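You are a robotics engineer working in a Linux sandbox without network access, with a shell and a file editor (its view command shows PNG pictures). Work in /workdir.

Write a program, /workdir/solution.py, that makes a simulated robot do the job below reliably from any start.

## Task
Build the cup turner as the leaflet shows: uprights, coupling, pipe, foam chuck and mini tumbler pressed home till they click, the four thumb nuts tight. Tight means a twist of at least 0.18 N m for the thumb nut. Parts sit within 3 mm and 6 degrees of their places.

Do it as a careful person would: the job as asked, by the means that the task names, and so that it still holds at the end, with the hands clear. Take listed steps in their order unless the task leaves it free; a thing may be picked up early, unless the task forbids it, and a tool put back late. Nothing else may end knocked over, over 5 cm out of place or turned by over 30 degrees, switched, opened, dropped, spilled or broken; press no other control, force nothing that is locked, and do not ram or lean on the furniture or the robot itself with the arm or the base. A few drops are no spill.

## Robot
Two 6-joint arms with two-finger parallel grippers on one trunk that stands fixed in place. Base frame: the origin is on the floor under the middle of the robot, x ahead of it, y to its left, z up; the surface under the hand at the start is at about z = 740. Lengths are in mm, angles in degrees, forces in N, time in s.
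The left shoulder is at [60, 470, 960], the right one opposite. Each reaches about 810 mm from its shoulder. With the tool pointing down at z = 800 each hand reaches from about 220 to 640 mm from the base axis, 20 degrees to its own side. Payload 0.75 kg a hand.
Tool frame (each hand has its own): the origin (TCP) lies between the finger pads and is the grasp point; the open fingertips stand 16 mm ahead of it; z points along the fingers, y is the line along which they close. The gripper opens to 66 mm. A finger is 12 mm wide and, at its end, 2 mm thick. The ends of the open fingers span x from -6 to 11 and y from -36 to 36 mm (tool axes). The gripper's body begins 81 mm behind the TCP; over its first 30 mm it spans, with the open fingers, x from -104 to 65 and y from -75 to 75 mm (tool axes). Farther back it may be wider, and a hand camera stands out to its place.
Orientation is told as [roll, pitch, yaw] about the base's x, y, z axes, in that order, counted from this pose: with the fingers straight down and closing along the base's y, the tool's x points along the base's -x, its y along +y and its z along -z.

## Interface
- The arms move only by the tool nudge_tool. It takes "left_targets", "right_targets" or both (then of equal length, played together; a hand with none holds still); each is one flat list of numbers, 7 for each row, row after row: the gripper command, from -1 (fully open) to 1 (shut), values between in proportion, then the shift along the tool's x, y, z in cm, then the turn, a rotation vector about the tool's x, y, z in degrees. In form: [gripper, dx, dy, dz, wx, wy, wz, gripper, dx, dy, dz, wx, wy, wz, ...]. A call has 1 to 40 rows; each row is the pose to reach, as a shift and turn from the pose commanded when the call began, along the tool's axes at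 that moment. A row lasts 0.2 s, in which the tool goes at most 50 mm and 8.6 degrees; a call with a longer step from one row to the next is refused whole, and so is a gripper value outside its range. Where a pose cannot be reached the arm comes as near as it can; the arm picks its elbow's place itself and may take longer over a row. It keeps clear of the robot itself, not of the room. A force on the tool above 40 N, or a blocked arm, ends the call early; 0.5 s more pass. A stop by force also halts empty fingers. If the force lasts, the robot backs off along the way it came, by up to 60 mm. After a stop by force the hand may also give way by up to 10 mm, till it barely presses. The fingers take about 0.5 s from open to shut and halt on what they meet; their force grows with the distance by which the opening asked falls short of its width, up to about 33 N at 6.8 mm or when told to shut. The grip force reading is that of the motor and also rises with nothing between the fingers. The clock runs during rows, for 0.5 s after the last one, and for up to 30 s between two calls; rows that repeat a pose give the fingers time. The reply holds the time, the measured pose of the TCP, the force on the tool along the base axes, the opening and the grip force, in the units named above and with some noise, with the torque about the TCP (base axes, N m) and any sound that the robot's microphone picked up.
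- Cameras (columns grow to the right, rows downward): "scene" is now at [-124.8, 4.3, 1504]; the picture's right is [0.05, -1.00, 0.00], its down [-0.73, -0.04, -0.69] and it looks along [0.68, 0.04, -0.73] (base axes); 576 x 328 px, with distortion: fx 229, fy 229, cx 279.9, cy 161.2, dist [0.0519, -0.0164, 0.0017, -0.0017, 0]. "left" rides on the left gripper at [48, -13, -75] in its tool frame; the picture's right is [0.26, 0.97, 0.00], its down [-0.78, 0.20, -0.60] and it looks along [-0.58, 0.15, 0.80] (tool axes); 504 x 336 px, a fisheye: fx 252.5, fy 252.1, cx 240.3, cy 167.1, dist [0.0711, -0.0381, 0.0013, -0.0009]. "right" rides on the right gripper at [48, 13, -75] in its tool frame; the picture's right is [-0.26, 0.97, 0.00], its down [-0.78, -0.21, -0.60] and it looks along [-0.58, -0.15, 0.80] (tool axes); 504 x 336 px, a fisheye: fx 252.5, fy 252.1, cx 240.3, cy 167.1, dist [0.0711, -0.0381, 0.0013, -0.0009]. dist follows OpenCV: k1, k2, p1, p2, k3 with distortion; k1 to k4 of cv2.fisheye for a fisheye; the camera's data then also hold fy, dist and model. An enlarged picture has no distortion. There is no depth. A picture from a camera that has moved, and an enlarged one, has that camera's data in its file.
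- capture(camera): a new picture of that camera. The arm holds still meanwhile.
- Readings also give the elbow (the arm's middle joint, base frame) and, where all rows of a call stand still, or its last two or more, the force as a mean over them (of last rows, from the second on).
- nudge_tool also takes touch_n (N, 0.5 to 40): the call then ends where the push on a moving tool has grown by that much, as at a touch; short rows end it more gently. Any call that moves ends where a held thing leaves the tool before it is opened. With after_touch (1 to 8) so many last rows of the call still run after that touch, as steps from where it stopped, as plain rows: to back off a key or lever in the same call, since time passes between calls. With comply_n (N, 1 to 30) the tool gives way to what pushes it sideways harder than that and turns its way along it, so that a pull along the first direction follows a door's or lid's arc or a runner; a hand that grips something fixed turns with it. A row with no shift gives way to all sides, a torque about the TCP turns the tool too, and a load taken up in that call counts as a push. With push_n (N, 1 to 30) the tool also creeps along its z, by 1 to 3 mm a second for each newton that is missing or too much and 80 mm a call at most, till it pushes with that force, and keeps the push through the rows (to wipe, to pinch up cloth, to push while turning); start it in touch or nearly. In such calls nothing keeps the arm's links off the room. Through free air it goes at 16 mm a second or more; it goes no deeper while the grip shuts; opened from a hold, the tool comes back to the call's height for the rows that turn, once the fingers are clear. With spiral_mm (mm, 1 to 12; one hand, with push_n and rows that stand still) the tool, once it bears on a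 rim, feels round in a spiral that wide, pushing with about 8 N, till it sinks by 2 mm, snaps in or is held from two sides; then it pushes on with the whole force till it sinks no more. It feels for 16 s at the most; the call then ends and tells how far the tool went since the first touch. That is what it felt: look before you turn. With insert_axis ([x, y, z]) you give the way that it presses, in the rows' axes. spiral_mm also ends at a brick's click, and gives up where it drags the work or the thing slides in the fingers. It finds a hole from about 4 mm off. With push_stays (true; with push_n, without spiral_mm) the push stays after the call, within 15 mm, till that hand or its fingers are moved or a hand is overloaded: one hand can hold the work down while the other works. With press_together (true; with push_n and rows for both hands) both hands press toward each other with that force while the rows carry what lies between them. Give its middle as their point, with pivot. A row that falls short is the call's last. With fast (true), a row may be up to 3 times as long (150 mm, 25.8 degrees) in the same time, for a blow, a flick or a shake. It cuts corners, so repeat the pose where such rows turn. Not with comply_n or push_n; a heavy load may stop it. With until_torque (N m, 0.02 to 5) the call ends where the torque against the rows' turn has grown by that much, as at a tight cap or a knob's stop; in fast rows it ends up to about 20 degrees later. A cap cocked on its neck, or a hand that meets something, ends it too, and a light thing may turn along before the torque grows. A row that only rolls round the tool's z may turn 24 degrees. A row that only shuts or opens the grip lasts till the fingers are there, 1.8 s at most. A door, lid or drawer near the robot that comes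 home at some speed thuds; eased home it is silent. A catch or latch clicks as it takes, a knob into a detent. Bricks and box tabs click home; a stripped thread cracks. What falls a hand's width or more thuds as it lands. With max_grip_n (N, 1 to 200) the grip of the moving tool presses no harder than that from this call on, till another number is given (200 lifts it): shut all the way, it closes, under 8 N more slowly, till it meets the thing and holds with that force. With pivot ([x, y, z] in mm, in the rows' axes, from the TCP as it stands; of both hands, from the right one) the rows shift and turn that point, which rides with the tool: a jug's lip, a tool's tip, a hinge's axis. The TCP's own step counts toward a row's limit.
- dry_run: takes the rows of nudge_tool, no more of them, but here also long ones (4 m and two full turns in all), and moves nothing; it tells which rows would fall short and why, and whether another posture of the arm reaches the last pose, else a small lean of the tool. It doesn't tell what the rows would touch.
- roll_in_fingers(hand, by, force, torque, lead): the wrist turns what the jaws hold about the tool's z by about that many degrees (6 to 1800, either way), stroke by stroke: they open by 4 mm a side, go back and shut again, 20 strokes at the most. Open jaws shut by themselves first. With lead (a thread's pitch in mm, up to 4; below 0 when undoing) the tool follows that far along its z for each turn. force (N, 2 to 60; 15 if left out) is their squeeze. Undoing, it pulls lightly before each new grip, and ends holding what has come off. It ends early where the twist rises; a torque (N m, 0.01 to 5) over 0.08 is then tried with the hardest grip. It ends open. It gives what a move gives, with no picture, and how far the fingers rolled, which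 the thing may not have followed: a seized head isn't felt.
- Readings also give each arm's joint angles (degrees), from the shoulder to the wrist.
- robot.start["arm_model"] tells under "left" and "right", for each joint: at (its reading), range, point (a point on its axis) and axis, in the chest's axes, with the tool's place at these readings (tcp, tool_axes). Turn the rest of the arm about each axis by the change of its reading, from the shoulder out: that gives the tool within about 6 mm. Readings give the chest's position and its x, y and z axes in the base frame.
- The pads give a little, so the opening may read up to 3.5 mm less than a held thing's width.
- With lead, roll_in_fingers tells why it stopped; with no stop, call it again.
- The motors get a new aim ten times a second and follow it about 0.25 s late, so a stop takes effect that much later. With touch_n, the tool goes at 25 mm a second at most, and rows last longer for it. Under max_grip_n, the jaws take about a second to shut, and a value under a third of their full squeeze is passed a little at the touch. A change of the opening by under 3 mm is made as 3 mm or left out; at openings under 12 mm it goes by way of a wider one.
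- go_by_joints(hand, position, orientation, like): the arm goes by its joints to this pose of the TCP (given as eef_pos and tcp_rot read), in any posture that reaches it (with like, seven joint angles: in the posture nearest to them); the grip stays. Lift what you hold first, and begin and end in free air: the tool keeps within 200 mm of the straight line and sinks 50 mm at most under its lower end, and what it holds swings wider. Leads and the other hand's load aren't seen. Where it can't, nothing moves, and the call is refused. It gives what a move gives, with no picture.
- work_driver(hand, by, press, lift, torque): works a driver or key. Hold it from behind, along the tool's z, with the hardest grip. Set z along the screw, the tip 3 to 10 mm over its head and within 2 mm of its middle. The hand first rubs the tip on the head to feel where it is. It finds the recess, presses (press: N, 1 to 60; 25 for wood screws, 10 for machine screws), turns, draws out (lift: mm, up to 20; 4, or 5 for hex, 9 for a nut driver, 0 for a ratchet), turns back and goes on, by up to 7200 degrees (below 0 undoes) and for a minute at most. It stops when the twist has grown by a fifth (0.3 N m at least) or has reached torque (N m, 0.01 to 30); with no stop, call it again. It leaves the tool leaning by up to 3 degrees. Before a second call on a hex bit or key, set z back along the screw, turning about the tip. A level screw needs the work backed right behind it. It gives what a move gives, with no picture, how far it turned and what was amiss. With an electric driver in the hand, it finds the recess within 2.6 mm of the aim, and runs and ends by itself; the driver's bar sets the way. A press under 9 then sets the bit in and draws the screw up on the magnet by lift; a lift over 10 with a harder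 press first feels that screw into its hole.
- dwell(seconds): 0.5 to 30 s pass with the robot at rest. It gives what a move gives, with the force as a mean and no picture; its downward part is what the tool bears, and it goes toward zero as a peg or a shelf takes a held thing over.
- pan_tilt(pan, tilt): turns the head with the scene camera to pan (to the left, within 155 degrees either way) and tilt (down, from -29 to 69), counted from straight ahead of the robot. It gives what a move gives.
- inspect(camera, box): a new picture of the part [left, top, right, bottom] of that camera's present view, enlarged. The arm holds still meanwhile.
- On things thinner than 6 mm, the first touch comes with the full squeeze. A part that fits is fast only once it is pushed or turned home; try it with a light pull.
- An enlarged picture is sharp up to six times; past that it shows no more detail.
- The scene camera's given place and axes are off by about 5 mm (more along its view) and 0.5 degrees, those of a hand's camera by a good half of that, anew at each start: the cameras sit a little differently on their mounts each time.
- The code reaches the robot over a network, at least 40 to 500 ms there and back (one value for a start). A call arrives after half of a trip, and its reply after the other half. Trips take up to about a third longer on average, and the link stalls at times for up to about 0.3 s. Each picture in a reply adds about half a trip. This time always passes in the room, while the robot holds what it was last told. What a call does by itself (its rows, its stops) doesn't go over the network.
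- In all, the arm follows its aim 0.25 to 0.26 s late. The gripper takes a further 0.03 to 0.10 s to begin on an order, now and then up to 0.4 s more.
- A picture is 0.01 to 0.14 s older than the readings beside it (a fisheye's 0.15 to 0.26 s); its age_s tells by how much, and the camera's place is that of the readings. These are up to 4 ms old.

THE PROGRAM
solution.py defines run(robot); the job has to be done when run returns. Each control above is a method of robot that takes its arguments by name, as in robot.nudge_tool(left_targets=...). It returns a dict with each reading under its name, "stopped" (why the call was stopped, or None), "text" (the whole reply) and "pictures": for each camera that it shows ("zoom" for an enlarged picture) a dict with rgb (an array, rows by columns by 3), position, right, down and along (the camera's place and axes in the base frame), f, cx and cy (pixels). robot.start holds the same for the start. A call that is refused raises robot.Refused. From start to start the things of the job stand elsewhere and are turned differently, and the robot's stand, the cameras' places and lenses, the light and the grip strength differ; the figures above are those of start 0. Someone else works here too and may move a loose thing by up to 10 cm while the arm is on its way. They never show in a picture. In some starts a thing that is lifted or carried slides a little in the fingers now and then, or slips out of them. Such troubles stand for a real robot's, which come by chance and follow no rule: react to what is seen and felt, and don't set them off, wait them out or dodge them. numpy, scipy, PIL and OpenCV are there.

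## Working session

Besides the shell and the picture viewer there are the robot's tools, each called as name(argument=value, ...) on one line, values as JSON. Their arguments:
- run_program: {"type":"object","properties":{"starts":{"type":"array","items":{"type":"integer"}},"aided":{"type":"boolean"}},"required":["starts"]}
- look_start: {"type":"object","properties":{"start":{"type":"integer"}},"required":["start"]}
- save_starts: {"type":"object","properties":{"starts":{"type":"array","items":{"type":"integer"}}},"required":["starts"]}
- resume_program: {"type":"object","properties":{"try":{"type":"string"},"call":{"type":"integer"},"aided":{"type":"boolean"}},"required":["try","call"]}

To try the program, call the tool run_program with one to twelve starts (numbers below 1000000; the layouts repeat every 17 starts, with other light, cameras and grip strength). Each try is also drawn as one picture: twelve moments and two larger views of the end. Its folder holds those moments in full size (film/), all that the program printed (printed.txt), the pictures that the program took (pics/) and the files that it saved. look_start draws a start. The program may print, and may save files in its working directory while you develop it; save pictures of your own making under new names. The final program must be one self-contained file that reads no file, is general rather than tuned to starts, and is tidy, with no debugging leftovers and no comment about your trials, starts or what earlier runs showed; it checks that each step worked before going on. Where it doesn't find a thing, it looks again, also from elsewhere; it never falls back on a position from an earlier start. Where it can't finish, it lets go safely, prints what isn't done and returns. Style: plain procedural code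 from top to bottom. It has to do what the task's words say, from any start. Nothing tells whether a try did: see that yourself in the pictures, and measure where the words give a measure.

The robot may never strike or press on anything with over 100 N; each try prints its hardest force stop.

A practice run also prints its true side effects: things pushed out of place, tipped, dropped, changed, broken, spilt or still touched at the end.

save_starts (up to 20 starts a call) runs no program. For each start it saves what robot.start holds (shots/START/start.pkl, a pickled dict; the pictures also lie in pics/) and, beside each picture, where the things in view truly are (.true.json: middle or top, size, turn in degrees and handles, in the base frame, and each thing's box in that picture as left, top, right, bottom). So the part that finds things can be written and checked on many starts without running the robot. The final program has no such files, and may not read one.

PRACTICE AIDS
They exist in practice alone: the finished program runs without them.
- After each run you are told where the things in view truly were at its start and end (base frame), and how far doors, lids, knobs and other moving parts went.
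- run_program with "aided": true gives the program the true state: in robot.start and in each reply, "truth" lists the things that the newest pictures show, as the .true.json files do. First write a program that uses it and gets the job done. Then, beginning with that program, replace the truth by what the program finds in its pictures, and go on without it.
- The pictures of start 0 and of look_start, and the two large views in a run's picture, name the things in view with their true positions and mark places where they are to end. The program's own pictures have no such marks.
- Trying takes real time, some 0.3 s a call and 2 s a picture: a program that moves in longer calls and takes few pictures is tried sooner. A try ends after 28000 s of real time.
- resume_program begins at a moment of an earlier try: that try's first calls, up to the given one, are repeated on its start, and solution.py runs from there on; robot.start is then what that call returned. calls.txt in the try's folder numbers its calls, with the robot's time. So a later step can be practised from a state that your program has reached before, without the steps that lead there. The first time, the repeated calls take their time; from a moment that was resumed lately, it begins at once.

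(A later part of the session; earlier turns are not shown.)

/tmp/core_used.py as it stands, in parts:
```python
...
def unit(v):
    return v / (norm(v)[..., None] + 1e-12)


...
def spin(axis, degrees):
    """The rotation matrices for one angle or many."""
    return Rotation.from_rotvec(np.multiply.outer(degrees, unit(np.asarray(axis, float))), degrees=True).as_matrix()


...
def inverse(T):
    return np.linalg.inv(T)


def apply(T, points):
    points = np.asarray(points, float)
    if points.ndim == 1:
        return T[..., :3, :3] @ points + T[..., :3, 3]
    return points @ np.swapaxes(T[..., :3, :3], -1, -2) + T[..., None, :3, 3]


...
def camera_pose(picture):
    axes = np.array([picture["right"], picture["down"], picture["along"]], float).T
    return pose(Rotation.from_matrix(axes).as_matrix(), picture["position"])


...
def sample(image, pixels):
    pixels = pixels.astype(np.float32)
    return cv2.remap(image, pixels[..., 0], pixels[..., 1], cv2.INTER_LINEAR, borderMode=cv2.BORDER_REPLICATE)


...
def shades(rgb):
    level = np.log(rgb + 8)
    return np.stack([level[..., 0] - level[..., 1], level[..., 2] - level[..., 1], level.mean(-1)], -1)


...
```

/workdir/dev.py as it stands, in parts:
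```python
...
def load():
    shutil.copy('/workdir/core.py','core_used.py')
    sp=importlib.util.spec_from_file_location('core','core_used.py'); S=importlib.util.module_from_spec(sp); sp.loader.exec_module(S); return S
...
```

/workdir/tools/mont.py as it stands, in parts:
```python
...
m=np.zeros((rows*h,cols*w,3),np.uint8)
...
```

```bash
cd /workdir; cat src/b_solids.py dev.py; cat tools/mk.sh build.sh; cat /tmp/t1.py /tmp/t3.py
```

```text
# ---------------------------------------------------------------- solid models

CELL = 0.2
AXES = {"x": [1, 2, 0], "y": [2, 0, 1], "z": [0, 1, 2]}


def distance_field(outline):
    corner = outline.min(0) - 10
    size = np.ceil((outline.max(0) + 10 - corner) / CELL).astype(int)
    inside = np.zeros(size[::-1], np.uint8)
    cv2.fillPoly(inside, [np.round((outline - corner) / CELL * 16).astype(np.int32)], 1, shift=4)
    field = cv2.distanceTransform(1 - inside, cv2.DIST_L2, 5) - cv2.distanceTransform(inside, cv2.DIST_L2, 5)
    return corner, (field + inside) * CELL


def prism(axis, outline, low, high, cut=False):
    """An outline drawn across an axis (y-z for x, z-x for y, x-y for z), reaching from low to high along it."""
    outline = np.array(outline, float)
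    rings = np.stack([np.c_[outline, np.full(len(outline), float(h))] for h in (low, high)])
    return dict(order=AXES[axis], centre=None, span=(low, high), field=distance_field(outline), rings=rings, cut=cut)


def lathe(axis, profile, centre=(0, 0), ripple=0.0):
    """A body of revolution; its profile lists (place along the axis, radius). A ripple gives it six lobes."""
    profile, count = np.array(profile, float), 96 if ripple else 48
    ring = arc((0, 0), 1, 0, 360 - 360 / count, count) * (1 + ripple * np.cos(12 * np.pi * np.arange(count) / count))[:, None]
    rings = np.stack([np.c_[centre + r * ring, np.full(count, h)] for h, r in profile])
    outline = np.r_[profile, profile[::-1] * [1, -1]]
    return dict(order=AXES[axis], centre=np.array(centre, float), ripple=ripple, field=distance_field(outline), rings=rings, cut=False)


def wedge(near, far):
    """A convex body between two matching rings of corners."""
    rings = np.array([near, far], float)
    return dict(order=AXES["z"], planes=ConvexHull(rings.reshape(-1, 3)).equations, rings=rings, cut=False)


def box(x, y, z, cut=False):
    return prism("z", [(x[0], y[0]), (x[1], y[0]), (x[1], y[1]), (x[0], y[1])], *z, cut)


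def rod(axis, radius, low, high, centre=(0, 0), cut=False):
    return prism(axis, arc(centre, radius, 0, 352.5, 48), low, high, cut)


def arc(centre, radius, first, last, count=17):
    a = np.radians(np.linspace(first, last, count))
    return np.c_[np.cos(a), np.sin(a)] * radius + centre


def rounded(half_x, half_y, radius):
    signs = [(1, 1), (-1, 1), (-1, -1), (1, -1)]
    return np.vstack([arc(np.multiply(s, (half_x - radius, half_y - radius)), radius, 90 * k, 90 * k + 90, 7)
                      for k, s in enumerate(signs)])


def piece_distance(piece, points):
    if "planes" in piece:
        return (points @ piece["planes"][:, :3].T + piece["planes"][:, 3]).max(-1)
    a, b, c = (points[..., k] for k in piece["order"])
    if piece["centre"] is not None:
        lobes = 1 + piece["ripple"] * np.cos(6 * np.arctan2(b, a)) if piece["ripple"] else 1
        a, b = c, np.hypot(a - piece["centre"][0], b - piece["centre"][1]) / lobes
    corner, field = piece["field"]
    a, b = (a - corner[0]) / CELL, (b - corner[1]) / CELL
    i, j = np.clip(a, 0, field.shape[1] - 1), np.clip(b, 0, field.shape[0] - 1)
    d = field[(j + 0.5).astype(int), (i + 0.5).astype(int)] + CELL * np.hypot(a - i, b - j)
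    if piece["centre"] is not None:
        return d
    beyond = np.maximum(piece["span"][0] - c, c - piece["span"][1])
    return np.where(np.minimum(d, beyond) > 0, np.hypot(d, beyond), np.maximum(d, beyond))


def distance(model, points):
    """Signed distance of points, given in the model's frame, from its surface."""
    total = np.full(points.shape[:-1], 1e3)
    for piece in model["pieces"]:
        d = piece_distance(piece, points)
        total = np.maximum(total, -d) if piece["cut"] else np.minimum(total, d)
    return total


def piece_edges(piece, step):
    """Points along the edges of a piece's mesh: place, direction and the normals of the two faces that meet there."""
    ring = piece["rings"][..., np.argsort(piece["order"])]
    onward = np.roll(ring, -1, 1)
    faces = unit(np.cross(onward[1:] - ring[:-1], ring[1:] - onward[:-1]))
    cap = unit(np.cross(ring[0], onward[0]).sum(0)) * np.ones_like(ring[:1])
    capped = np.r_[cap, -faces, -cap]
    lines = [(ring, onward, capped[:-1], capped[1:]), (ring[:-1], ring[1:], faces, np.roll(faces, 1, 1))]
    first, last, left, right = (np.concatenate([line[k].reshape(-1, 3) for line in lines]) for k in range(4))
    length = norm(last - first)
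    ends = np.cumsum(length)
    places = np.arange(step / 2, ends[-1], step)
    k = np.searchsorted(ends, places)
    points = last[k] + (first - last)[k] * ((ends[k] - places) / length[k])[:, None]
    return points, unit(last - first)[k], left[k], right[k]


def with_bounds(model, points):
    low, high = points.min(0), points.max(0)
    return dict(model, low=low, high=high, middle=(low + high) / 2, radius=norm(high - low) / 2,
                corners=np.array(list(itertools.product(*zip(low, high)))))


def solid(pieces, step=1.0, shown=lambda points: True):
    """A model made of pieces that are added or cut away in turn; shown picks the edges that pictures show well."""
    for piece in pieces:
        if piece["cut"]:
            beyond = (piece["rings"] + [[-0.5 * Z], [0.5 * Z]])[..., np.argsort(piece["order"])]
            mouths = np.median(distance(dict(pieces=pieces[:1]), beyond), 1) > 0
            piece["span"] = piece["span"] + mouths * np.array([-30, 30])
    edges = [piece_edges(piece, step) for piece in pieces]
    points, along, left, right = (np.concatenate(column) for column in zip(*edges))
    circle = arc((0, 0), 0.7, 11.25, 348.75, 16)
    around = points[:, None] + circle[:, :1] * left[:, None] + circle[:, 1:] * np.cross(along, left)[:, None]
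    filled = (distance(dict(pieces=pieces), around) < 0).mean(1)
    sharp = (left * right).sum(1) < 0.85
    square = (left * right).sum(1) < 0.3
    cut = np.concatenate([np.full(len(e[0]), piece["cut"]) for e, piece in zip(edges, pieces)])
    real = (filled > 0.05) & (filled < 0.95) & ~(square & (np.abs(filled - 0.5) < 0.1)) & (sharp | ~cut)
    k = real & shown(points)
    return with_bounds(dict(pieces=pieces, points=points[k], along=along[k], left=left[k], right=right[k], sharp=sharp[k],
                            length=np.full(k.sum(), step), hull=points[real][ConvexHull(points[real]).vertices]), points[real])


def group(members):
    """One model for several (model, pose) that move together."""
    model = dict(members=members)
    for key in ("points", "hull"):
        model[key] = np.concatenate([apply(T, m[key]) for m, T in members])
    for key in ("along", "left", "right"):
        model[key] = np.concatenate([m[key] @ T[:3, :3].T for m, T in members])
    for key in ("sharp", "length"):
        model[key] = np.concatenate([m[key] for m, _ in members])
    return with_bounds(model, model["hull"])


def hidden_by(model, place, points, eye, fringe=-0.3):
    """Which points a model at a place hides from the eye; a fringe widens it."""
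    if "members" in model:
        return np.any([hidden_by(m, place @ T, points, eye, fringe) for m, T in model["members"]], 0)
    points, eye = apply(inverse(place), points), apply(inverse(place), eye)
    way = eye - points
    way[np.abs(way) < 1e-6] = 1e-6
    a, b = (model["low"] - 1 - points) / way, (model["high"] + 1 - points) / way
    enter = np.maximum(np.minimum(a, b).max(1), 0.8 / norm(way))
    leave = np.minimum(np.maximum(a, b).min(1), 1)
    hidden = leave > enter
    if hidden.any():
        shares = enter[hidden, None] + (leave - enter)[hidden, None] * np.linspace(0, 1, 30) ** 1.5
        samples = points[hidden, None] + shares[..., None] * way[hidden, None]
        hidden[hidden] = distance(model, samples).min(1) < fringe
    return hidden
"""development helpers: logging of pictures and fits"""
import os; os.environ['OMP_NUM_THREADS']=os.environ['OPENBLAS_NUM_THREADS']='1'
import sys,time,pickle,importlib.util,shutil; sys.path[:0]=['/workdir/tools']
import numpy as np,cv2,viz
cv2.setNumThreads(1); np.set_printoptions(suppress=True,linewidth=170,precision=1)
def load():
    shutil.copy('/workdir/core.py','core_used.py')
    sp=importlib.util.spec_from_file_location('core','core_used.py'); S=importlib.util.module_from_spec(sp); sp.loader.exec_module(S); return S
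LOG=open('log.txt','w',buffering=1) if '/runs/' in os.getcwd() and not os.path.exists('log.txt') else sys.stdout; T0=time.time(); st=dict(calls=0,t=0,n=0,truth={},last=None)
def log(*a): print(f"[{st['calls']} {st['t']:.0f}s]",*a,file=LOG)
class Spy:
    def __init__(s,r): s.r=r; s.start=r.start; s.Refused=r.Refused
    def __getattr__(s,n):
        def f(**k):
            t=time.time(); r=getattr(s.r,n)(**k); st['real_'+n]=st.get('real_'+n,0)+time.time()-t; st['n_'+n]=st.get('n_'+n,0)+1; st['calls']+=1; st['t']=r.get('t',st['t']) or st['t']
            if 'truth' in r and n in('capture','inspect'): st['truth']=r['truth']
            if n not in('capture','inspect'):
                st['last']=r
                extra=[l for l in r['text'].split('\n') if l and not l.startswith(('t:','left_','right_','chest','head','left joints allow','right joints allow','stops so far'))]
                if extra or r['stopped']: log('  >>',n,r['stopped'],extra,*([(h,r[h+'_eef_pos'],r[h+'_force'],r[h+'_gripper_width']) for h in ('left','right') if h+'_targets' in k] if r['stopped'] else ()))
                if st['t']>st.get('cap',2700): raise RuntimeError('time cap')
            return r
        return f
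def show(S,view,items,label):
    st['n']+=1; os.makedirs('ov',exist_ok=True)
    cv2.imwrite(f"ov/{st['n']:03d}.jpg",viz.overlay(S,view,items,1,f"{st['n']} {label}"),[1,92])
def name(S,m): return next((k for k,v in S.MODELS.items() if v is m),'group')
def pack(S,m):
    if m is S.PALM: return 'PALM'
    if 'members' in m: return [(pack(S,c),T) for c,T in m['members']]
    return next(([k] for k,v in S.MODELS.items() if v is m),None) and name(S,m) or [f is m for f in S.FINGERS].index(True)
def unpack(S,p): return S.PALM if p=='PALM' else S.group([(unpack(S,c),T) for c,T in p]) if isinstance(p,list) else S.MODELS[p] if isinstance(p,str) else S.FINGERS[p]
def truth_of(kind):
    key={'washer':'thick washer','motor':'gear motor','coupling':'brass coupling','pipe':'turner pipe','base':'turner base','group':'turner base','tumbler':'mini tumbler'}.get(kind,kind)
    return [(t['centre'],t.get('yaw'),t.get('tilt')) for t in st['truth'] or [] if t['name']==key]
def watch(S,keep=True):
    fn,se=S.fit_near,S.search
    def dump(view,**k):
        if keep: pickle.dump(dict(pic=dict(rgb=view['raw'],f=view['f'],cx=view['centre'][0],cy=view['centre'][1]),camera=view['camera'],name=view['name'],tools={h:(S.tool_pose(h),S.arms[h]['opening']) for h in S.HANDS},**k),open(f"ov/{st['n']:03d}.pkl",'wb'))
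    pr=S.prepare; S.prepare=lambda p,c:dict(pr(p,c),raw=p['rgb'])
    def fit_near(views,m,T,d):
        t0=time.process_time(); f=fn(views,m,T,d); e=S.step_between(T,f['pose'],m['middle']); nm=name(S,m)
        if nm=='group': nm=name(S,m['members'][0][0]).replace('group','fingers')+'+'
        tr=truth_of(nm); mid=S.apply(f['pose'],m['middle'])
        extra=('TRUE',min(tr,key=lambda t:S.norm(mid-t[0])),mid) if tr and 'members' not in m else ()
        for view in views:
            l=f"{nm} {view['name']} sc {f['score']:.2f} su {f['surprise']:.0f}"
            show(S,view,[(m,f['pose'])],l+f"\n{e}"); dump(view,model=pack(S,m),T=T,doubt=d,fit=f,covers=[(pack(S,c),P,fr) for c,P,fr in view['covers']])
        log(f"  #{st['n']}",nm,'+'.join(v['name'] for v in views),f"sc {f['score']:.2f} su {f['surprise']:.0f}",e,*extra,'%.1fs'%(time.process_time()-t0)); return f
    def search(view,th,spot,reach,*fits):
        t=time.process_time(); f=se(view,th,spot,reach,*fits); m=S.model_of(th); l=f"search {th['kind']} {view['name']} sc {f['score']:.2f} su {f['surprise']:.0f} ov {f.get('overlap',0):.2f}"
        show(S,view,[(m,f['pose'])] if 'pose' in f else [],l); log(f"  #{st['n']}",l,*( (S.apply(f['pose'],m['middle']),'up',f['pose'][2,:3].round(2).tolist()) if 'pose' in f else ()),'%.1fs'%(time.process_time()-t))
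        dump(view,kind=th['kind'],index=[t is th for t in S.world['things']].index(True),spot=spot,reach=reach,fit=f,world={k:v for k,v in S.world.items() if k not in('robot','lenses')},arms=S.arms); return f
    S.fit_near,S.search=fit_near,search
def replay(S,fn):
    d=pickle.load(open(fn,'rb')); d['view']=dict(S.prepare(d['pic'],d['camera']),name=d['name'])
    if 'model' in d: d['model']=unpack(S,d['model']); d['view']['covers']=[(unpack(S,c),P,fr) for c,P,fr in d['covers']]
    return d
def save(S,tag):
    w={k:v for k,v in S.world.items() if k!='robot'}; pickle.dump((w,S.arms,st['calls']),open(f'state_{tag}.pkl','wb')); log('SAVED',tag,'real %.0f cpu %.0f'%(time.time()-T0,time.process_time()),{k:round(v) for k,v in st.items() if k[:5]=='real_' or k[:2]=='n_'})
def restore(S,robot,fn):
    w,a,st['calls']=pickle.load(open(fn,'rb')); S.world.update(w,robot=robot); S.arms.update(a)
def use(S,g): g.update({k:v for k,v in vars(S).items() if not k.startswith('__')})
def note(S,h,tag,*a):
    A=S.arms[h]; r=st['last']; log(tag,'tcp',S.tool_pose(h)[:3,3],'F',A['force'],'M',np.round(r[h+'_wrist_torque'],2).tolist(),'w',A['opening'],'g',A['squeeze'],*a)
def trace(S):
    pl,se,tr=S.plan,S.settle,S.travel
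    def plan(th,seat):
        t=time.process_time(); r=pl(th,seat); h,g,p,T=r
        log('PLAN',th['kind'],h,'w',g['width'],'firm' if g['firm'] else '','seat' if p is seat else 'air' if 'divide' in p else 'stop' if 'cost' in p else 'here','tcp',T[:3,3],'z',T[:3,2].round(2).tolist(),'x',T[:3,0].round(2).tolist(),'%.1fs'%(time.process_time()-t)); return r
    def settle(h,T,p,*a):
        n=st['calls']; se(h,T,p,*a); log('  settle',st['calls']-n,S.step_between(T,S.tool_pose(h),p))
    S.plan,S.settle=plan,settle
    def wrap(n,after):
        f=getattr(S,n)
        def g(*a,**k):
            r=f(*a,**k); after(r,*a); return r
        setattr(S,n,g)
    wrap('set_opening',lambda r,h,w:w==0 and note(S,h,'  shut'))
    wrap('work_in',lambda r,h,*a:note(S,h,'  work_in left %.1f'%r))
    def pushed(r,h,path,lead,force,hp):
        log('  push n%d f%.0f'%(len(path),S.norm(force)),'miss',S.step_between(S.arm_poses(h,path[-1])[0],S.tool_pose(h),lead),'tcp',S.tool_pose(h)[:3,3],'F',S.arms[h]['force'],*(('help',S.tool_pose(hp)[:3,3],S.arms[hp]['force']) if hp else ()))
    wrap('push_through',pushed)
    wrap('roll',lambda r,h,by,w,*a:w==0 and log('  roll %.0f'%by,r,'j5 %.1f dq %.1f twist %.2f w %.1f'%(S.arms[h]['read'][5],(S.arms[h]['read']-S.arms[h]['aim'])[5],S.arms[h]['twist'],S.arms[h]['opening']),S.tool_pose(h)[:3,3]))
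    wrap('regrip',lambda r,h,z:log('  regrip z %.1f want %.1f'%(S.tool_pose(h)[2,3],z)))
    wrap('back_out',lambda r,h,*a:note(S,h,'  back_out'))
    wrap('fit_held',lambda r,h,v:log('  held seen',r,S.to_vector(S.arms[h]['held']['in hand']@S.arms[h]['held']['grip']['tool'])))
    wrap('hold_down',lambda r,h,*a:note(S,h,'  hold_down'))
    wrap('look_in_seat',lambda r,th,seat:log('  look_in_seat',r['sits'],'%.2f'%r['score'],S.to_vector(S.inverse(S.seated(th,seat))@r['pose'])))
    wrap('press_home',lambda r,seat:log('  press_home',seat['kind'],'owed',S.clicks_owed()))
    wrap('set_aside',lambda r,p:log('  set_aside',p['kind'],S.middle_of(p)))
    wrap('calibrate',lambda r:log('calibrated',{h:S.arms[h]['offsets'].round(1).tolist() for h in S.HANDS},'table %.1f front %.0f'%(S.world['table'],S.world['front'])))
    wrap('survey_parts',lambda r:log('surveyed',*['\n     %s %s up %s%s'%(t['kind'],S.middle_of(t).round(),t['pose'][2,:3].round(1),' LOST'*bool(t['lost'])) for t in S.world['things'] if t['pose'] is not None]))
    S.print=lambda *a:(log('PRINT',*a),print(f"[{st['calls']} {st['t']:.0f}s]",*a))
    wrap('station',lambda r,*a:log('station',r[:3,3],'base',S.the('base')['pose'][:3,3],round(S.heading(S.the('base')['pose']))))

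def drive(S,robot,first=0,last=20,skip=True,state=None):
    """the program's run(), with saved states; a seat that fails is skipped"""
    import traceback
    try:
        if state: restore(S,robot,state); relink(S)
        else: S.wake(robot); S.persist(S.survey,tries=2); save(S,0)
        for k in range(first,last):
            log('=== SEAT',k,S.SEATS[k]['kind'])
            try: S.persist(S.next_step,S.SEATS[k:],tries=4)
            except S.Setback as e:
                S.print('FAILED seat',k,S.SEATS[k]['kind'],e)
                if not skip or k in (3,4,5,11,12): break
                for step in (S.draw_back,S.put_away):
                    for h in S.HANDS:
                        with S.contextlib.suppress(S.Setback): step(h)
            save(S,k+1)
        for step in (S.draw_back,S.put_away,S.park):
            for h in S.HANDS: step(h)
    except Exception: S.print(traceback.format_exc())
    print('END',st['calls'],st['t'],'owed',S.clicks_owed(),'real %.0f cpu %.0f'%(time.time()-T0,time.process_time()))
def relink(S):
    for t in S.world['things']:
        if 'seat' in t: t['seat']=next(s for s in S.SEATS if s['kind']==t['seat']['kind'] and np.allclose(s['place'],t['seat']['place'],atol=3))
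#!/bin/sh
# mk.sh 'args of drive' : writes a dev solution.py
cd /workdir; ./build.sh; cat > solution.py <<F
import sys; sys.path.insert(0,'/workdir'); import dev
def run(robot):
    S=dev.load(); dev.watch(S); dev.trace(S); dev.drive(S,dev.Spy(robot),$1)
F
#!/bin/sh
cd /workdir; cat src/[a-z]_*.py > core.py
import sys; sys.path.insert(0,'/workdir'); import dev,numpy as np,cv2
import os; os.chdir('/tmp')
S=dev.load()
d=dev.replay(S,'/workdir/runs/043_start60/ov/005.pkl')
S.world.update(d['world']); S.arms.update(d['arms'])
print(S.world['table shade'],S.world['front'])
v=d['view']; sh=S.shades(v['rgb']); print(sh.shape)
np.set_printoptions(precision=2)
for n,(c,r) in dict(tray=(280,200),tray2=(290,160),table=(60,200),table2=(350,230),sun=(520,220),base=(450,150),floor=(200,310)).items():
    print(n,v['rgb'][r-3:r+3,c-3:c+3].reshape(-1,3).mean(0),sh[r-3:r+3,c-3:c+3].reshape(-1,3).mean(0)-S.world['table shade']['scene'])
cv2.imwrite('/tmp/a.png',np.hstack([v['rgb'][...,::-1].astype(np.uint8),np.dstack([S.likeness(v,'left tray')*255]*3).astype(np.uint8)]))
import sys; sys.path.insert(0,'/workdir'); import dev,numpy as np,cv2,glob,re,pickle
import os; os.chdir('/tmp')
S=dev.load()
kinds=sys.argv[1].split(',')
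res={}
for run in sorted(glob.glob('/workdir/runs/037*')+glob.glob('/workdir/runs/04[13]*')):
    if not os.path.exists(run+'/state_0.pkl'): continue
    w,a,_=pickle.load(open(run+'/state_0.pkl','rb')); S.world.update(w); S.arms.update(a)
    L=open(run+'/log.txt').read().split('\n')
    for i,l in enumerate(L):
        m=re.search(r'#(\d+) (.*) (left|right|scene) sc (\S+)',l)
        if not m or m.group(2) not in kinds or float(m.group(4))<0.4 or any('held seen' in x for x in L[i+1:i+3]): continue
        n=int(m.group(1)); d=dev.replay(S,f'{run}/ov/{n:03d}.pkl'); k=m.group(2); M=S.MODELS[k]; T=d['fit']['pose']; v=d['view']
        F=S.turn(S.Z,180,S.apply(T,M['middle']))@T
        if '043_start64' in run and n>=256 and k=='tumbler': T,F=F,T
        tint=S.likeness(v,k); out=[]
        for P in (T,F):
            f=S.refine([v],M,P,S.doubt_of((8,8,3),(5,5,10)),None,(7,5,4,3,2,1.5,1,1)); f=S.with_colour(f,v,M,tint); out.append(f)
        dm=S.merit(out[0])-S.merit(out[1]); res.setdefault((k,v['name']=='scene'),[]).append(round(float(dm),2))
for k,v in res.items(): print(k,sorted(v))
```

```bash
cd /workdir; ls shots | wc -l; ls shots | tr '\n' ' '; ls shots/0 shots/0/pics; cat shots/0/pics/*scene.true.json | head -c 1500; ls tools; python /tmp/t1.py; nproc; free -g
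```

```text
17
0 1 10 11 12 13 14 15 16 2 3 4 5 6 7 8 9 shots/0:
pics
start.pkl

shots/0/pics:
000_left.json
000_left.png
000_left.true.json
000_right.json
000_right.png
000_right.true.json
000_scene.json
000_scene.png
000_scene.true.json
{"time_s": 0.0, "things": [{"name": "turner base", "centre": [481.0, 73.0, 753.0], "size": [320.0, 130.0, 26.0], "yaw": -114.0, "tilt": 0, "foot_top_z": [740.0, 766.0], "box": [232, 156, 314, 206]}, {"name": "motor clamp", "centre": [390.0, 530.0, 764.0], "size": [32.0, 100.0, 36.0], "yaw": -31.0, "tilt": 7, "foot_top_z": [740.0, 788.0], "box": [140, 180, 167, 201]}, {"name": "thick washer", "centre": [308.0, 497.0, 760.0], "size": [17.0, 16.0, 3.0], "yaw": 91.0, "tilt": 0, "foot_top_z": [759.0, 762.0]}, {"name": "thick washer", "centre": [309.0, 443.0, 760.0], "size": [17.0, 16.0, 3.0], "yaw": 91.0, "tilt": 0, "foot_top_z": [759.0, 762.0]}, {"name": "pipe clamp", "centre": [401.0, 426.0, 760.0], "size": [20.0, 100.0, 22.0], "yaw": -89.0, "tilt": 0, "foot_top_z": [749.0, 771.0], "box": [173, 177, 188, 202]}, {"name": "thick washer", "centre": [310.0, 389.0, 760.0], "size": [17.0, 16.0, 3.0], "yaw": 91.0, "tilt": 0, "foot_top_z": [759.0, 762.0]}, {"name": "thick washer", "centre": [311.0, 335.0, 760.0], "size": [17.0, 16.0, 3.0], "yaw": 91.0, "tilt": 0, "foot_top_z": [759.0, 762.0]}, {"name": "gear motor", "centre": [523.0, 351.0, 777.0], "size": [50.0, 50.0, 42.0], "yaw": -180.0, "tilt": 90, "foot_top_z": [752.0, 802.0], "box": [201, 158, 213, 170]}, {"name": "drip pan", "centre": [406.0, -212.0, 758.0], "size": [110.0, 56.0, 18.0], "yaw": -95.0, "tilt": 0, "foot_top_z": [749.0, 767.0], "box": [330, 187, 360, 204]}, {"name": "cord peg", "centre": [396.0, -317.0, 786.0], "size__pycache__
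col.py
crop.py
dyn.py
dyn2.py
dyn3.py
ed.py
fake.py
fing.py
fitdim.py
fitdim2.py
fitscene.py
fitup.py
kin1.py
kin2.py
kin3.py
kin4.py
kin5.py
m1.py
m2.py
m3.py
mk.sh
mont.py
pm.py
s1.py
stiff.py
viz.py
{'scene': array([-0.1, -0.1,  4.9], dtype=float32)} 242.0
(326, 576, 3)
tray [61.24 62.3  67.26] [ 0.1   0.21 -0.61]
tray2 [63.57 64.99 68.91] [ 0.1   0.2  -0.57]
table [75.41 86.72 79.24] [-0.01  0.06 -0.39]
table2 [ 97.65 109.77  95.11] [ 0.01  0.01 -0.19]
sun [162.98 175.07 149.92] [ 0.05 -0.    0.26]
base [206.35 183.41 122.91] [ 0.23 -0.23  0.29]
floor [52.48 53.34 60.11] [ 0.11  0.25 -0.73]
2
               total        used        free      shared  buff/cache   available
Mem:               3           0           2           0           0           3
Swap:              0           0           0
```

save_starts(starts=[100,101,102,103,104,105,106,107,108,109,110,111,112,113,114,115,116,117,118,119])

```text
shots/100: start.pkl, pics/000_scene.true.json, pics/000_right.true.json, pics/000_left.true.json
shots/101: start.pkl, pics/000_scene.true.json, pics/000_right.true.json, pics/000_left.true.json
shots/102: start.pkl, pics/000_scene.true.json, pics/000_right.true.json, pics/000_left.true.json
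shots/103: start.pkl, pics/000_scene.true.json, pics/000_right.true.json, pics/000_left.true.json
shots/104: start.pkl, pics/000_scene.true.json, pics/000_right.true.json, pics/000_left.true.json
shots/105: start.pkl, pics/000_scene.true.json, pics/000_right.true.json, pics/000_left.true.json
shots/106: start.pkl, pics/000_scene.true.json, pics/000_right.true.json, pics/000_left.true.json
shots/107: start.pkl, pics/000_scene.true.json, pics/000_right.true.json, pics/000_left.true.json
shots/108: start.pkl, pics/000_scene.true.json, pics/000_right.true.json, pics/000_left.true.json
shots/109: start.pkl, pics/000_scene.true.json, pics/000_right.true.json, pics/000_left.true.json
shots/110: start.pkl, pics/000_scene.true.json, pics/000_right.true.json, pics/000_left.true.json
shots/111: start.pkl, pics/000_scene.true.json, pics/000_right.true.json, pics/000_left.true.json
shots/112: start.pkl, pics/000_scene.true.json, pics/000_right.true.json, pics/000_left.true.json
shots/113: start.pkl, pics/000_scene.true.json, pics/000_right.true.json, pics/000_left.true.json
shots/114: start.pkl, pics/000_scene.true.json, pics/000_right.true.json, pics/000_left.true.json
shots/115: start.pkl, pics/000_scene.true.json, pics/000_right.true.json, pics/000_left.true.json
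shots/116: start.pkl, pics/000_scene.true.json, pics/000_right.true.json, pics/000_left.true.json
shots/117: start.pkl, pics/000_scene.true.json, pics/000_right.true.json, pics/000_left.true.json
shots/118: start.pkl, pics/000_scene.true.json, pics/000_right.true.json, pics/000_left.true.json
shots/119: start.pkl, pics/000_scene.true.json, pics/000_right.true.json, pics/000_left.true.json
```

save_starts(starts=[120,121,122,123,124,125,126,127,128,129,130,131,132,133,134,135,136,137,138,139])

```text
shots/120: start.pkl, pics/000_scene.true.json, pics/000_right.true.json, pics/000_left.true.json
shots/121: start.pkl, pics/000_scene.true.json, pics/000_right.true.json, pics/000_left.true.json
shots/122: start.pkl, pics/000_scene.true.json, pics/000_right.true.json, pics/000_left.true.json
shots/123: start.pkl, pics/000_scene.true.json, pics/000_right.true.json, pics/000_left.true.json
shots/124: start.pkl, pics/000_scene.true.json, pics/000_right.true.json, pics/000_left.true.json
shots/125: start.pkl, pics/000_scene.true.json, pics/000_right.true.json, pics/000_left.true.json
shots/126: start.pkl, pics/000_scene.true.json, pics/000_right.true.json, pics/000_left.true.json
shots/127: start.pkl, pics/000_scene.true.json, pics/000_right.true.json, pics/000_left.true.json
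shots/128: start.pkl, pics/000_scene.true.json, pics/000_right.true.json, pics/000_left.true.json
shots/129: start.pkl, pics/000_scene.true.json, pics/000_right.true.json, pics/000_left.true.json
shots/130: start.pkl, pics/000_scene.true.json, pics/000_right.true.json, pics/000_left.true.json
shots/131: start.pkl, pics/000_scene.true.json, pics/000_right.true.json, pics/000_left.true.json
shots/132: start.pkl, pics/000_scene.true.json, pics/000_right.true.json, pics/000_left.true.json
shots/133: start.pkl, pics/000_scene.true.json, pics/000_right.true.json, pics/000_left.true.json
shots/134: start.pkl, pics/000_scene.true.json, pics/000_right.true.json, pics/000_left.true.json
shots/135: start.pkl, pics/000_scene.true.json, pics/000_right.true.json, pics/000_left.true.json
shots/136: start.pkl, pics/000_scene.true.json, pics/000_right.true.json, pics/000_left.true.json
shots/137: start.pkl, pics/000_scene.true.json, pics/000_right.true.json, pics/000_left.true.json
shots/138: start.pkl, pics/000_scene.true.json, pics/000_right.true.json, pics/000_left.true.json
shots/139: start.pkl, pics/000_scene.true.json, pics/000_right.true.json, pics/000_left.true.json
```

save_starts(starts=[140,141,142,143,144,145,146,147,148,149,150,151,152,153,154,155,156,157,158,159])

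```text
shots/140: start.pkl, pics/000_scene.true.json, pics/000_right.true.json, pics/000_left.true.json
shots/141: start.pkl, pics/000_scene.true.json, pics/000_right.true.json, pics/000_left.true.json
shots/142: start.pkl, pics/000_scene.true.json, pics/000_right.true.json, pics/000_left.true.json
shots/143: start.pkl, pics/000_scene.true.json, pics/000_right.true.json, pics/000_left.true.json
shots/144: start.pkl, pics/000_scene.true.json, pics/000_right.true.json, pics/000_left.true.json
shots/145: start.pkl, pics/000_scene.true.json, pics/000_right.true.json, pics/000_left.true.json
shots/146: start.pkl, pics/000_scene.true.json, pics/000_right.true.json, pics/000_left.true.json
shots/147: start.pkl, pics/000_scene.true.json, pics/000_right.true.json, pics/000_left.true.json
shots/148: start.pkl, pics/000_scene.true.json, pics/000_right.true.json, pics/000_left.true.json
shots/149: start.pkl, pics/000_scene.true.json, pics/000_right.true.json, pics/000_left.true.json
shots/150: start.pkl, pics/000_scene.true.json, pics/000_right.true.json, pics/000_left.true.json
shots/151: start.pkl, pics/000_scene.true.json, pics/000_right.true.json, pics/000_left.true.json
shots/152: start.pkl, pics/000_scene.true.json, pics/000_right.true.json, pics/000_left.true.json
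shots/153: start.pkl, pics/000_scene.true.json, pics/000_right.true.json, pics/000_left.true.json
shots/154: start.pkl, pics/000_scene.true.json, pics/000_right.true.json, pics/000_left.true.json
shots/155: start.pkl, pics/000_scene.true.json, pics/000_right.true.json, pics/000_left.true.json
shots/156: start.pkl, pics/000_scene.true.json, pics/000_right.true.json, pics/000_left.true.json
shots/157: start.pkl, pics/000_scene.true.json, pics/000_right.true.json, pics/000_left.true.json
shots/158: start.pkl, pics/000_scene.true.json, pics/000_right.true.json, pics/000_left.true.json
shots/159: start.pkl, pics/000_scene.true.json, pics/000_right.true.json, pics/000_left.true.json
```

save_starts(starts=[160,161,162,163,164,165,166,167,168,169,170,171,172,173,174,175,176,177,178,179])

```text
shots/160: start.pkl, pics/000_scene.true.json, pics/000_right.true.json, pics/000_left.true.json
shots/161: start.pkl, pics/000_scene.true.json, pics/000_right.true.json, pics/000_left.true.json
shots/162: start.pkl, pics/000_scene.true.json, pics/000_right.true.json, pics/000_left.true.json
shots/163: start.pkl, pics/000_scene.true.json, pics/000_right.true.json, pics/000_left.true.json
shots/164: start.pkl, pics/000_scene.true.json, pics/000_right.true.json, pics/000_left.true.json
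shots/165: start.pkl, pics/000_scene.true.json, pics/000_right.true.json, pics/000_left.true.json
shots/166: start.pkl, pics/000_scene.true.json, pics/000_right.true.json, pics/000_left.true.json
shots/167: start.pkl, pics/000_scene.true.json, pics/000_right.true.json, pics/000_left.true.json
shots/168: start.pkl, pics/000_scene.true.json, pics/000_right.true.json, pics/000_left.true.json
shots/169: start.pkl, pics/000_scene.true.json, pics/000_right.true.json, pics/000_left.true.json
shots/170: start.pkl, pics/000_scene.true.json, pics/000_right.true.json, pics/000_left.true.json
shots/171: start.pkl, pics/000_scene.true.json, pics/000_right.true.json, pics/000_left.true.json
shots/172: start.pkl, pics/000_scene.true.json, pics/000_right.true.json, pics/000_left.true.json
shots/173: start.pkl, pics/000_scene.true.json, pics/000_right.true.json, pics/000_left.true.json
shots/174: start.pkl, pics/000_scene.true.json, pics/000_right.true.json, pics/000_left.true.json
shots/175: start.pkl, pics/000_scene.true.json, pics/000_right.true.json, pics/000_left.true.json
shots/176: start.pkl, pics/000_scene.true.json, pics/000_right.true.json, pics/000_left.true.json
shots/177: start.pkl, pics/000_scene.true.json, pics/000_right.true.json, pics/000_left.true.json
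shots/178: start.pkl, pics/000_scene.true.json, pics/000_right.true.json, pics/000_left.true.json
shots/179: start.pkl, pics/000_scene.true.json, pics/000_right.true.json, pics/000_left.true.json
```

```bash
cd /workdir; cat tools/mont.py; python - <<'E'
import cv2,numpy as np
ims=[]
for s in range(100,148):
    im=cv2.imread(f'shots/{s}/pics/000_scene.png')[90:270,110:430]
    im=im.copy(); cv2.putText(im,str(s),(3,14),0,0.5,(0,255,255),1); ims.append(im)
cv2.imwrite('/tmp/m.jpg',np.vstack([np.hstack(ims[i:i+6]) for i in range(0,48,6)]),[1,88])
E
```

```text
import sys,cv2,numpy as np
# mont.py out cols scale files...
out,cols,sc=sys.argv[1],int(sys.argv[2]),float(sys.argv[3])
ims=[cv2.imread(f) for f in sys.argv[4:]]
ims=[cv2.resize(i,None,fx=sc,fy=sc,interpolation=cv2.INTER_CUBIC if sc>1 else cv2.INTER_AREA) for i in ims]
for i,f in zip(ims,sys.argv[4:]): cv2.putText(i,f.split('/')[-1][:-4],(3,12),0,0.4,(0,255,255),1)
h=max(i.shape[0] for i in ims);w=max(i.shape[1] for i in ims)
rows=(len(ims)+cols-1)//cols
m=np.zeros((rows*h,cols*w,3),np.uint8)
for k,i in enumerate(ims): m[k//cols*h:k//cols*h+i.shape[0],k%cols*w:k%cols*w+i.shape[1]]=i
cv2.imwrite(out,m)
```

View /tmp/m.jpg

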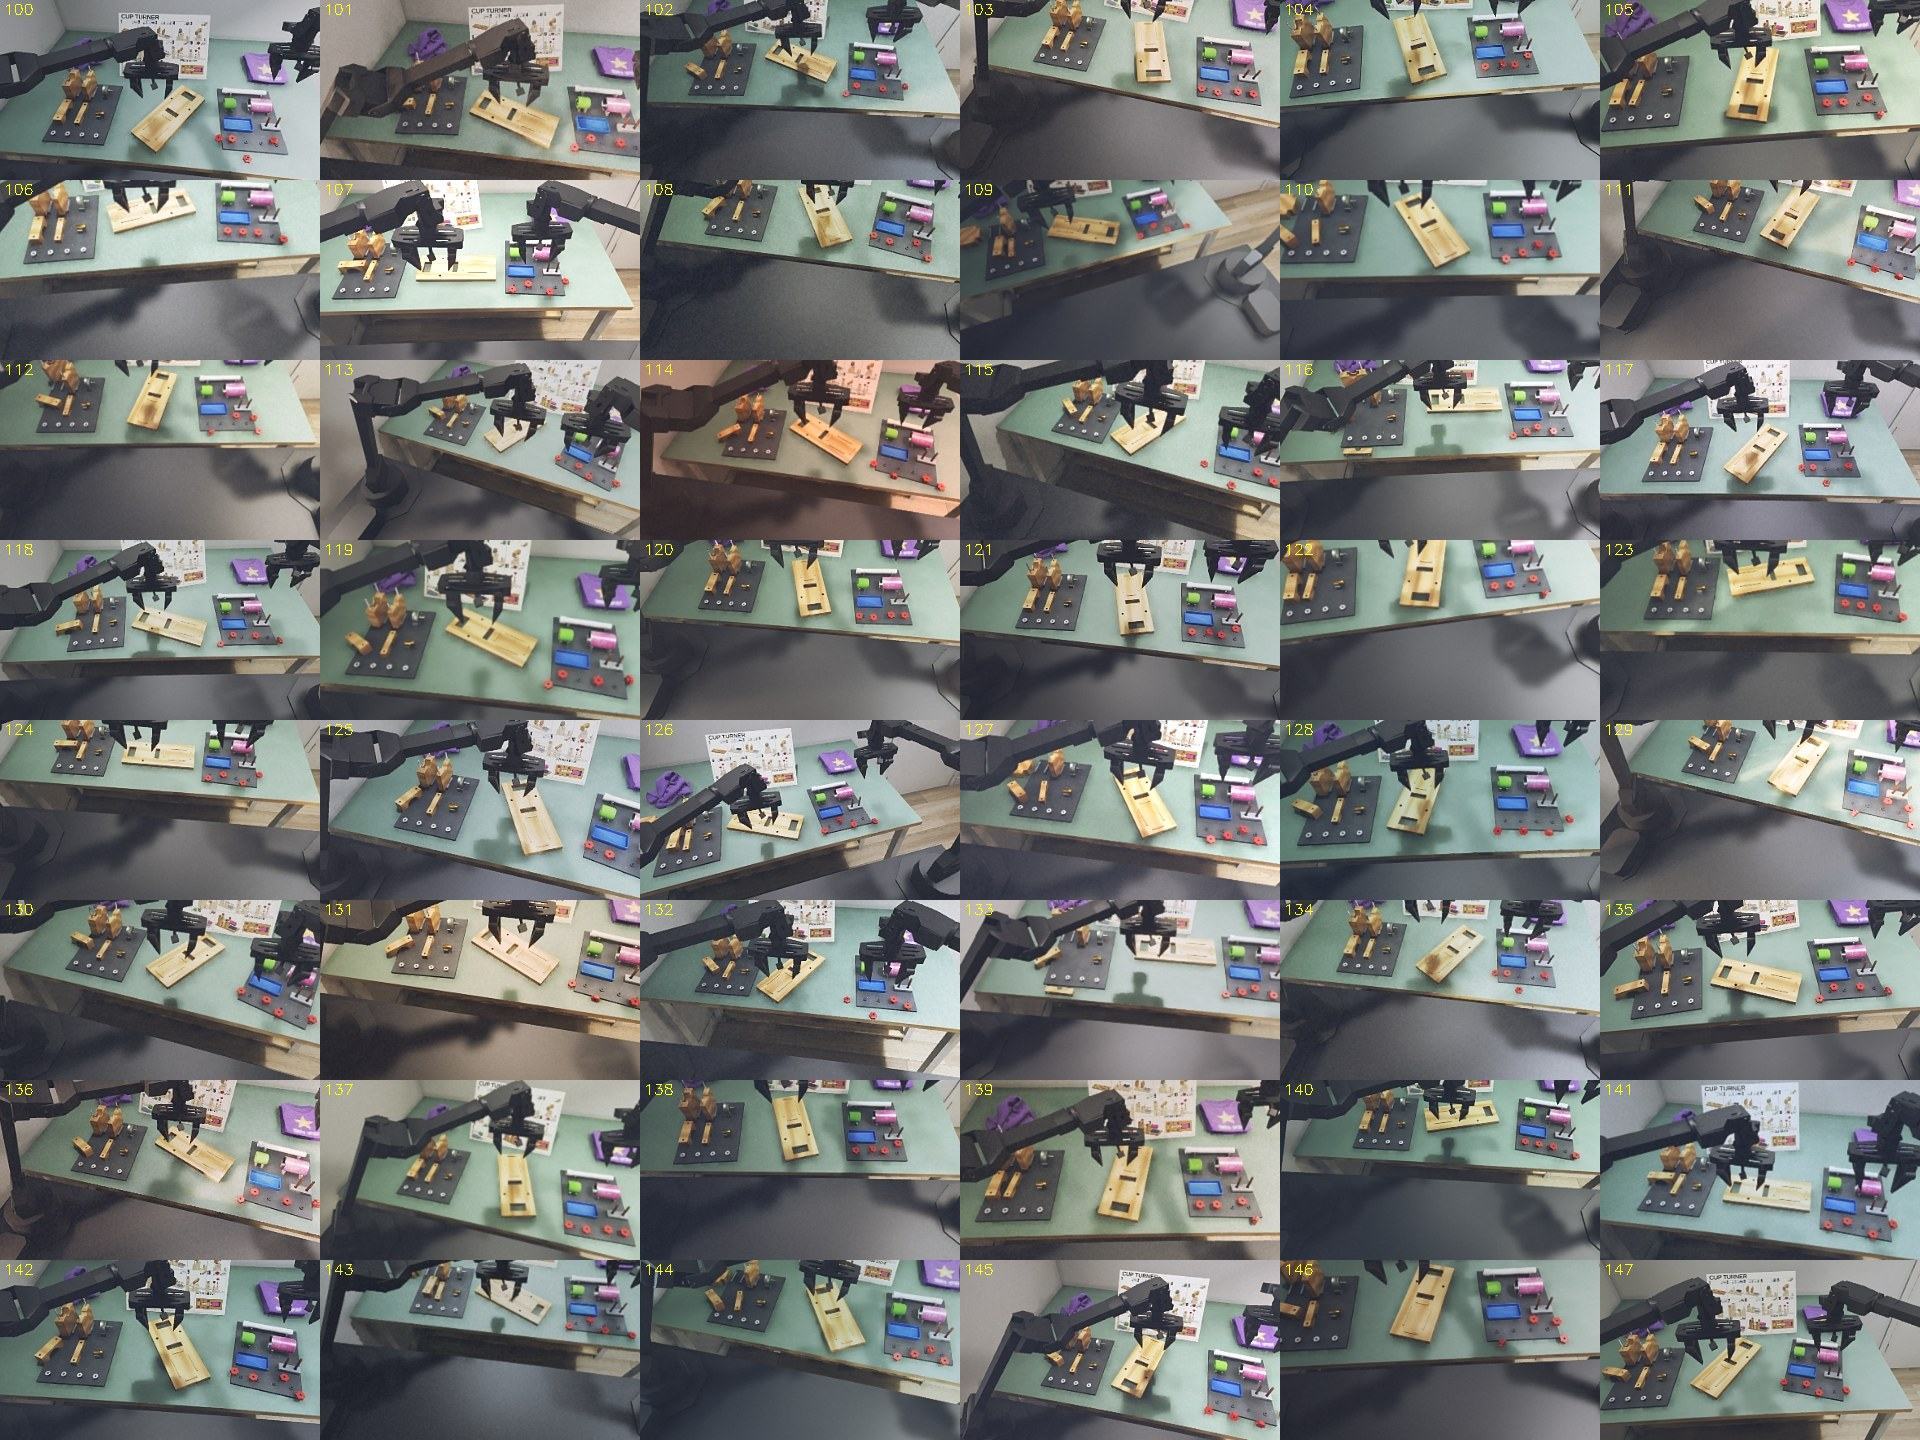

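```bash
cd /workdir; cat > /tmp/t4.py <<'E'
import sys; sys.path.insert(0,'/workdir'); import dev,numpy as np,cv2,json,pickle,os,glob
os.chdir('/tmp'); S=dev.load()
np.set_printoptions(precision=2)
res={}
for s in sorted(int(x) for x in os.listdir('/workdir/shots')):
    p=f'/workdir/shots/{s}/pics/000_scene'
    im=cv2.imread(p+'.png')[...,::-1].astype(np.float32); c=json.load(open(p+'.json')); tr=json.load(open(p+'.true.json'))['things']
    cam=S.camera_pose(c); K=np.array([[c['f'],0,c['cx']],[0,c.get('fy',c['f']),c['cy']],[0,0,1]]); D=np.array(c['dist'],float)
    def pr(P):
        L=S.apply(S.inverse(cam),P.reshape(-1,3)); return cv2.projectPoints(L,np.zeros(3),np.zeros(3),K,D)[0].reshape(P.shape[:-1]+(2,))
    sh=S.shades(cv2.GaussianBlur(im,(0,0),0.5))
    g=np.stack(np.meshgrid(np.arange(240,760,6.),np.arange(-720,720,6.),[740.],indexing='ij'),-1)[:,:,0]
    top=S.sample(sh,pr(g))
    mid=top[:,75:165].reshape(-1,3); glob_=np.median(mid[mid[:,0]<np.percentile(mid[:,0],35)],0)
    def local(P,r=170):
        w=top[(np.abs(g[...,:2]-np.clip(P[:2],[400,-500],[600,500])).max(-1)<r)]
        w=w[w[:,2]>np.percentile(top[...,2],70)-1.0]
        return np.median(w[w[:,0]<np.percentile(w[:,0],35)],0)
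    pts={}
    W=np.array([t['centre'] for t in tr if t['name']=='thick washer'])
    if len(W)>=3:
        a=S.unit(W[W[:,1].argmax()]-W[W[:,1].argmin()]); n=np.cross(a,S.Z); n*=np.sign(n[0])
        pts['left tray']=W[:,None]*[1,1,0]+749*S.Z+n*26+a*np.array([-10,0,10])[:,None]
    for t in tr:
        C=np.array(t['centre'])
        if t['name']=='drip pan':
            a=S.spin(S.Z,t['yaw'])@S.X; n=np.cross(a,S.Z); n*=np.sign(n[0])
            pts['right tray']=C*[1,1,0]+749*S.Z-n*44+a*np.arange(-40,50,10)[:,None]
            pts['drip pan']=C+a*np.arange(-30,40,10)[:,None]
        if t['name']=='turner base':
            a=S.spin(S.Z,t['yaw'])@S.X; n=np.cross(a,S.Z)
            pts['base']=(C+9*S.Z+a*np.arange(-140,150,20)[:,None]+n*np.array([-48,48])[:,None,None])
        if t['name'] in('pipe clamp','motor clamp'): pts[t['name']]=C[None]+5*S.Z
    for k,P in pts.items():
        P=P.reshape(-1,3); v=S.sample(sh,pr(P)[None])[0]
        v=v[v[:,2]>glob_[2]-1.05]
        if len(v)<len(P)*0.6: continue
        v=np.median(v,0); res.setdefault(k,[]).append((s,*(v-glob_),*(v-local(P.mean(0)))))
for k,v in res.items():
    v=np.array(v); print(k,len(v),S.COLOURS[k])
    for n,c in (('global',v[:,1:4]),('local ',v[:,4:])):
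        print('  ',n,'med',np.median(c,0),'sd',c.std(0),'min',c.min(0),v[c.argmin(0),0],'max',c.max(0),v[c.argmax(0),0])
E
python /tmp/t4.py
```

```text
left tray 93 ((0.09, 0.1, -0.55), (0.05, 0.05, 0.22))
   global med [ 0.09  0.1  -0.61] sd [0.02 0.04 0.12] min [ 0.03  0.   -0.84] [  9. 131. 132.] max [ 0.14  0.23 -0.07] [152. 109. 107.]
   local  med [ 0.11  0.12 -0.42] sd [0.02 0.03 0.12] min [ 0.05  0.04 -0.54] [  9. 131. 121.] max [0.16 0.2  0.13] [100. 138. 129.]
base 97 ((0.2, -0.14, 0.1), (0.08, 0.11, 0.3))
   global med [ 0.18 -0.14  0.15] sd [0.05 0.07 0.08] min [ 0.07 -0.29 -0.24] [107. 165. 150.] max [ 0.35 -0.02  0.32] [109. 131. 138.]
   local  med [ 0.18 -0.14  0.15] sd [0.05 0.07 0.07] min [ 0.07 -0.29 -0.25] [107. 109. 150.] max [ 0.35 -0.02  0.29] [109. 131. 138.]
motor clamp 93 ((0.28, -0.23, -0.2), (0.13, 0.13, 0.5))
   global med [ 0.27 -0.27 -0.06] sd [0.08 0.1  0.28] min [ 0.08 -0.41 -1.02] [152.   2. 152.] max [0.47 0.21 0.09] [146. 152. 159.]
   local  med [ 0.32 -0.24  0.23] sd [0.07 0.1  0.29] min [ 0.09 -0.37 -0.77] [152.   0. 107.] max [0.46 0.23 0.43] [146. 152. 177.]
pipe clamp 97 ((0.28, -0.23, -0.2), (0.13, 0.13, 0.5))
   global med [ 0.27 -0.26 -0.03] sd [0.07 0.08 0.25] min [ 0.09 -0.36 -0.8 ] [131.  10. 109.] max [0.43 0.23 0.15] [105. 109. 152.]
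   local  med [ 0.29 -0.24  0.19] sd [0.06 0.08 0.25] min [ 0.11 -0.34 -0.6 ] [131. 110. 112.] max [0.45 0.15 0.4 ] [105. 109. 178.]
right tray 97 ((0.09, 0.1, -0.55), (0.05, 0.05, 0.22))
   global med [ 0.11  0.1  -0.34] sd [0.14 0.05 0.12] min [-0.06  0.   -0.7 ] [127. 106. 127.] max [ 0.79  0.48 -0.08] [105. 127. 129.]
   local  med [ 0.1   0.09 -0.34] sd [0.14 0.05 0.12] min [-0.07 -0.   -0.84] [127. 106. 127.] max [ 0.79  0.46 -0.06] [105. 127. 100.]
drip pan 97 ((-0.26, 0.55, -0.4), (0.17, 0.2, 0.5))
   global med [-0.3   0.42 -0.12] sd [0.05 0.09 0.09] min [-0.4   0.2  -0.27] [115.   9. 115.] max [-0.19  0.67  0.16] [ 16. 109. 173.]
   local  med [-0.3   0.41 -0.11] sd [0.05 0.09 0.08] min [-0.4   0.2  -0.39] [ 11.   9. 127.] max [-0.19  0.68  0.15] [ 16. 109. 173.]
```

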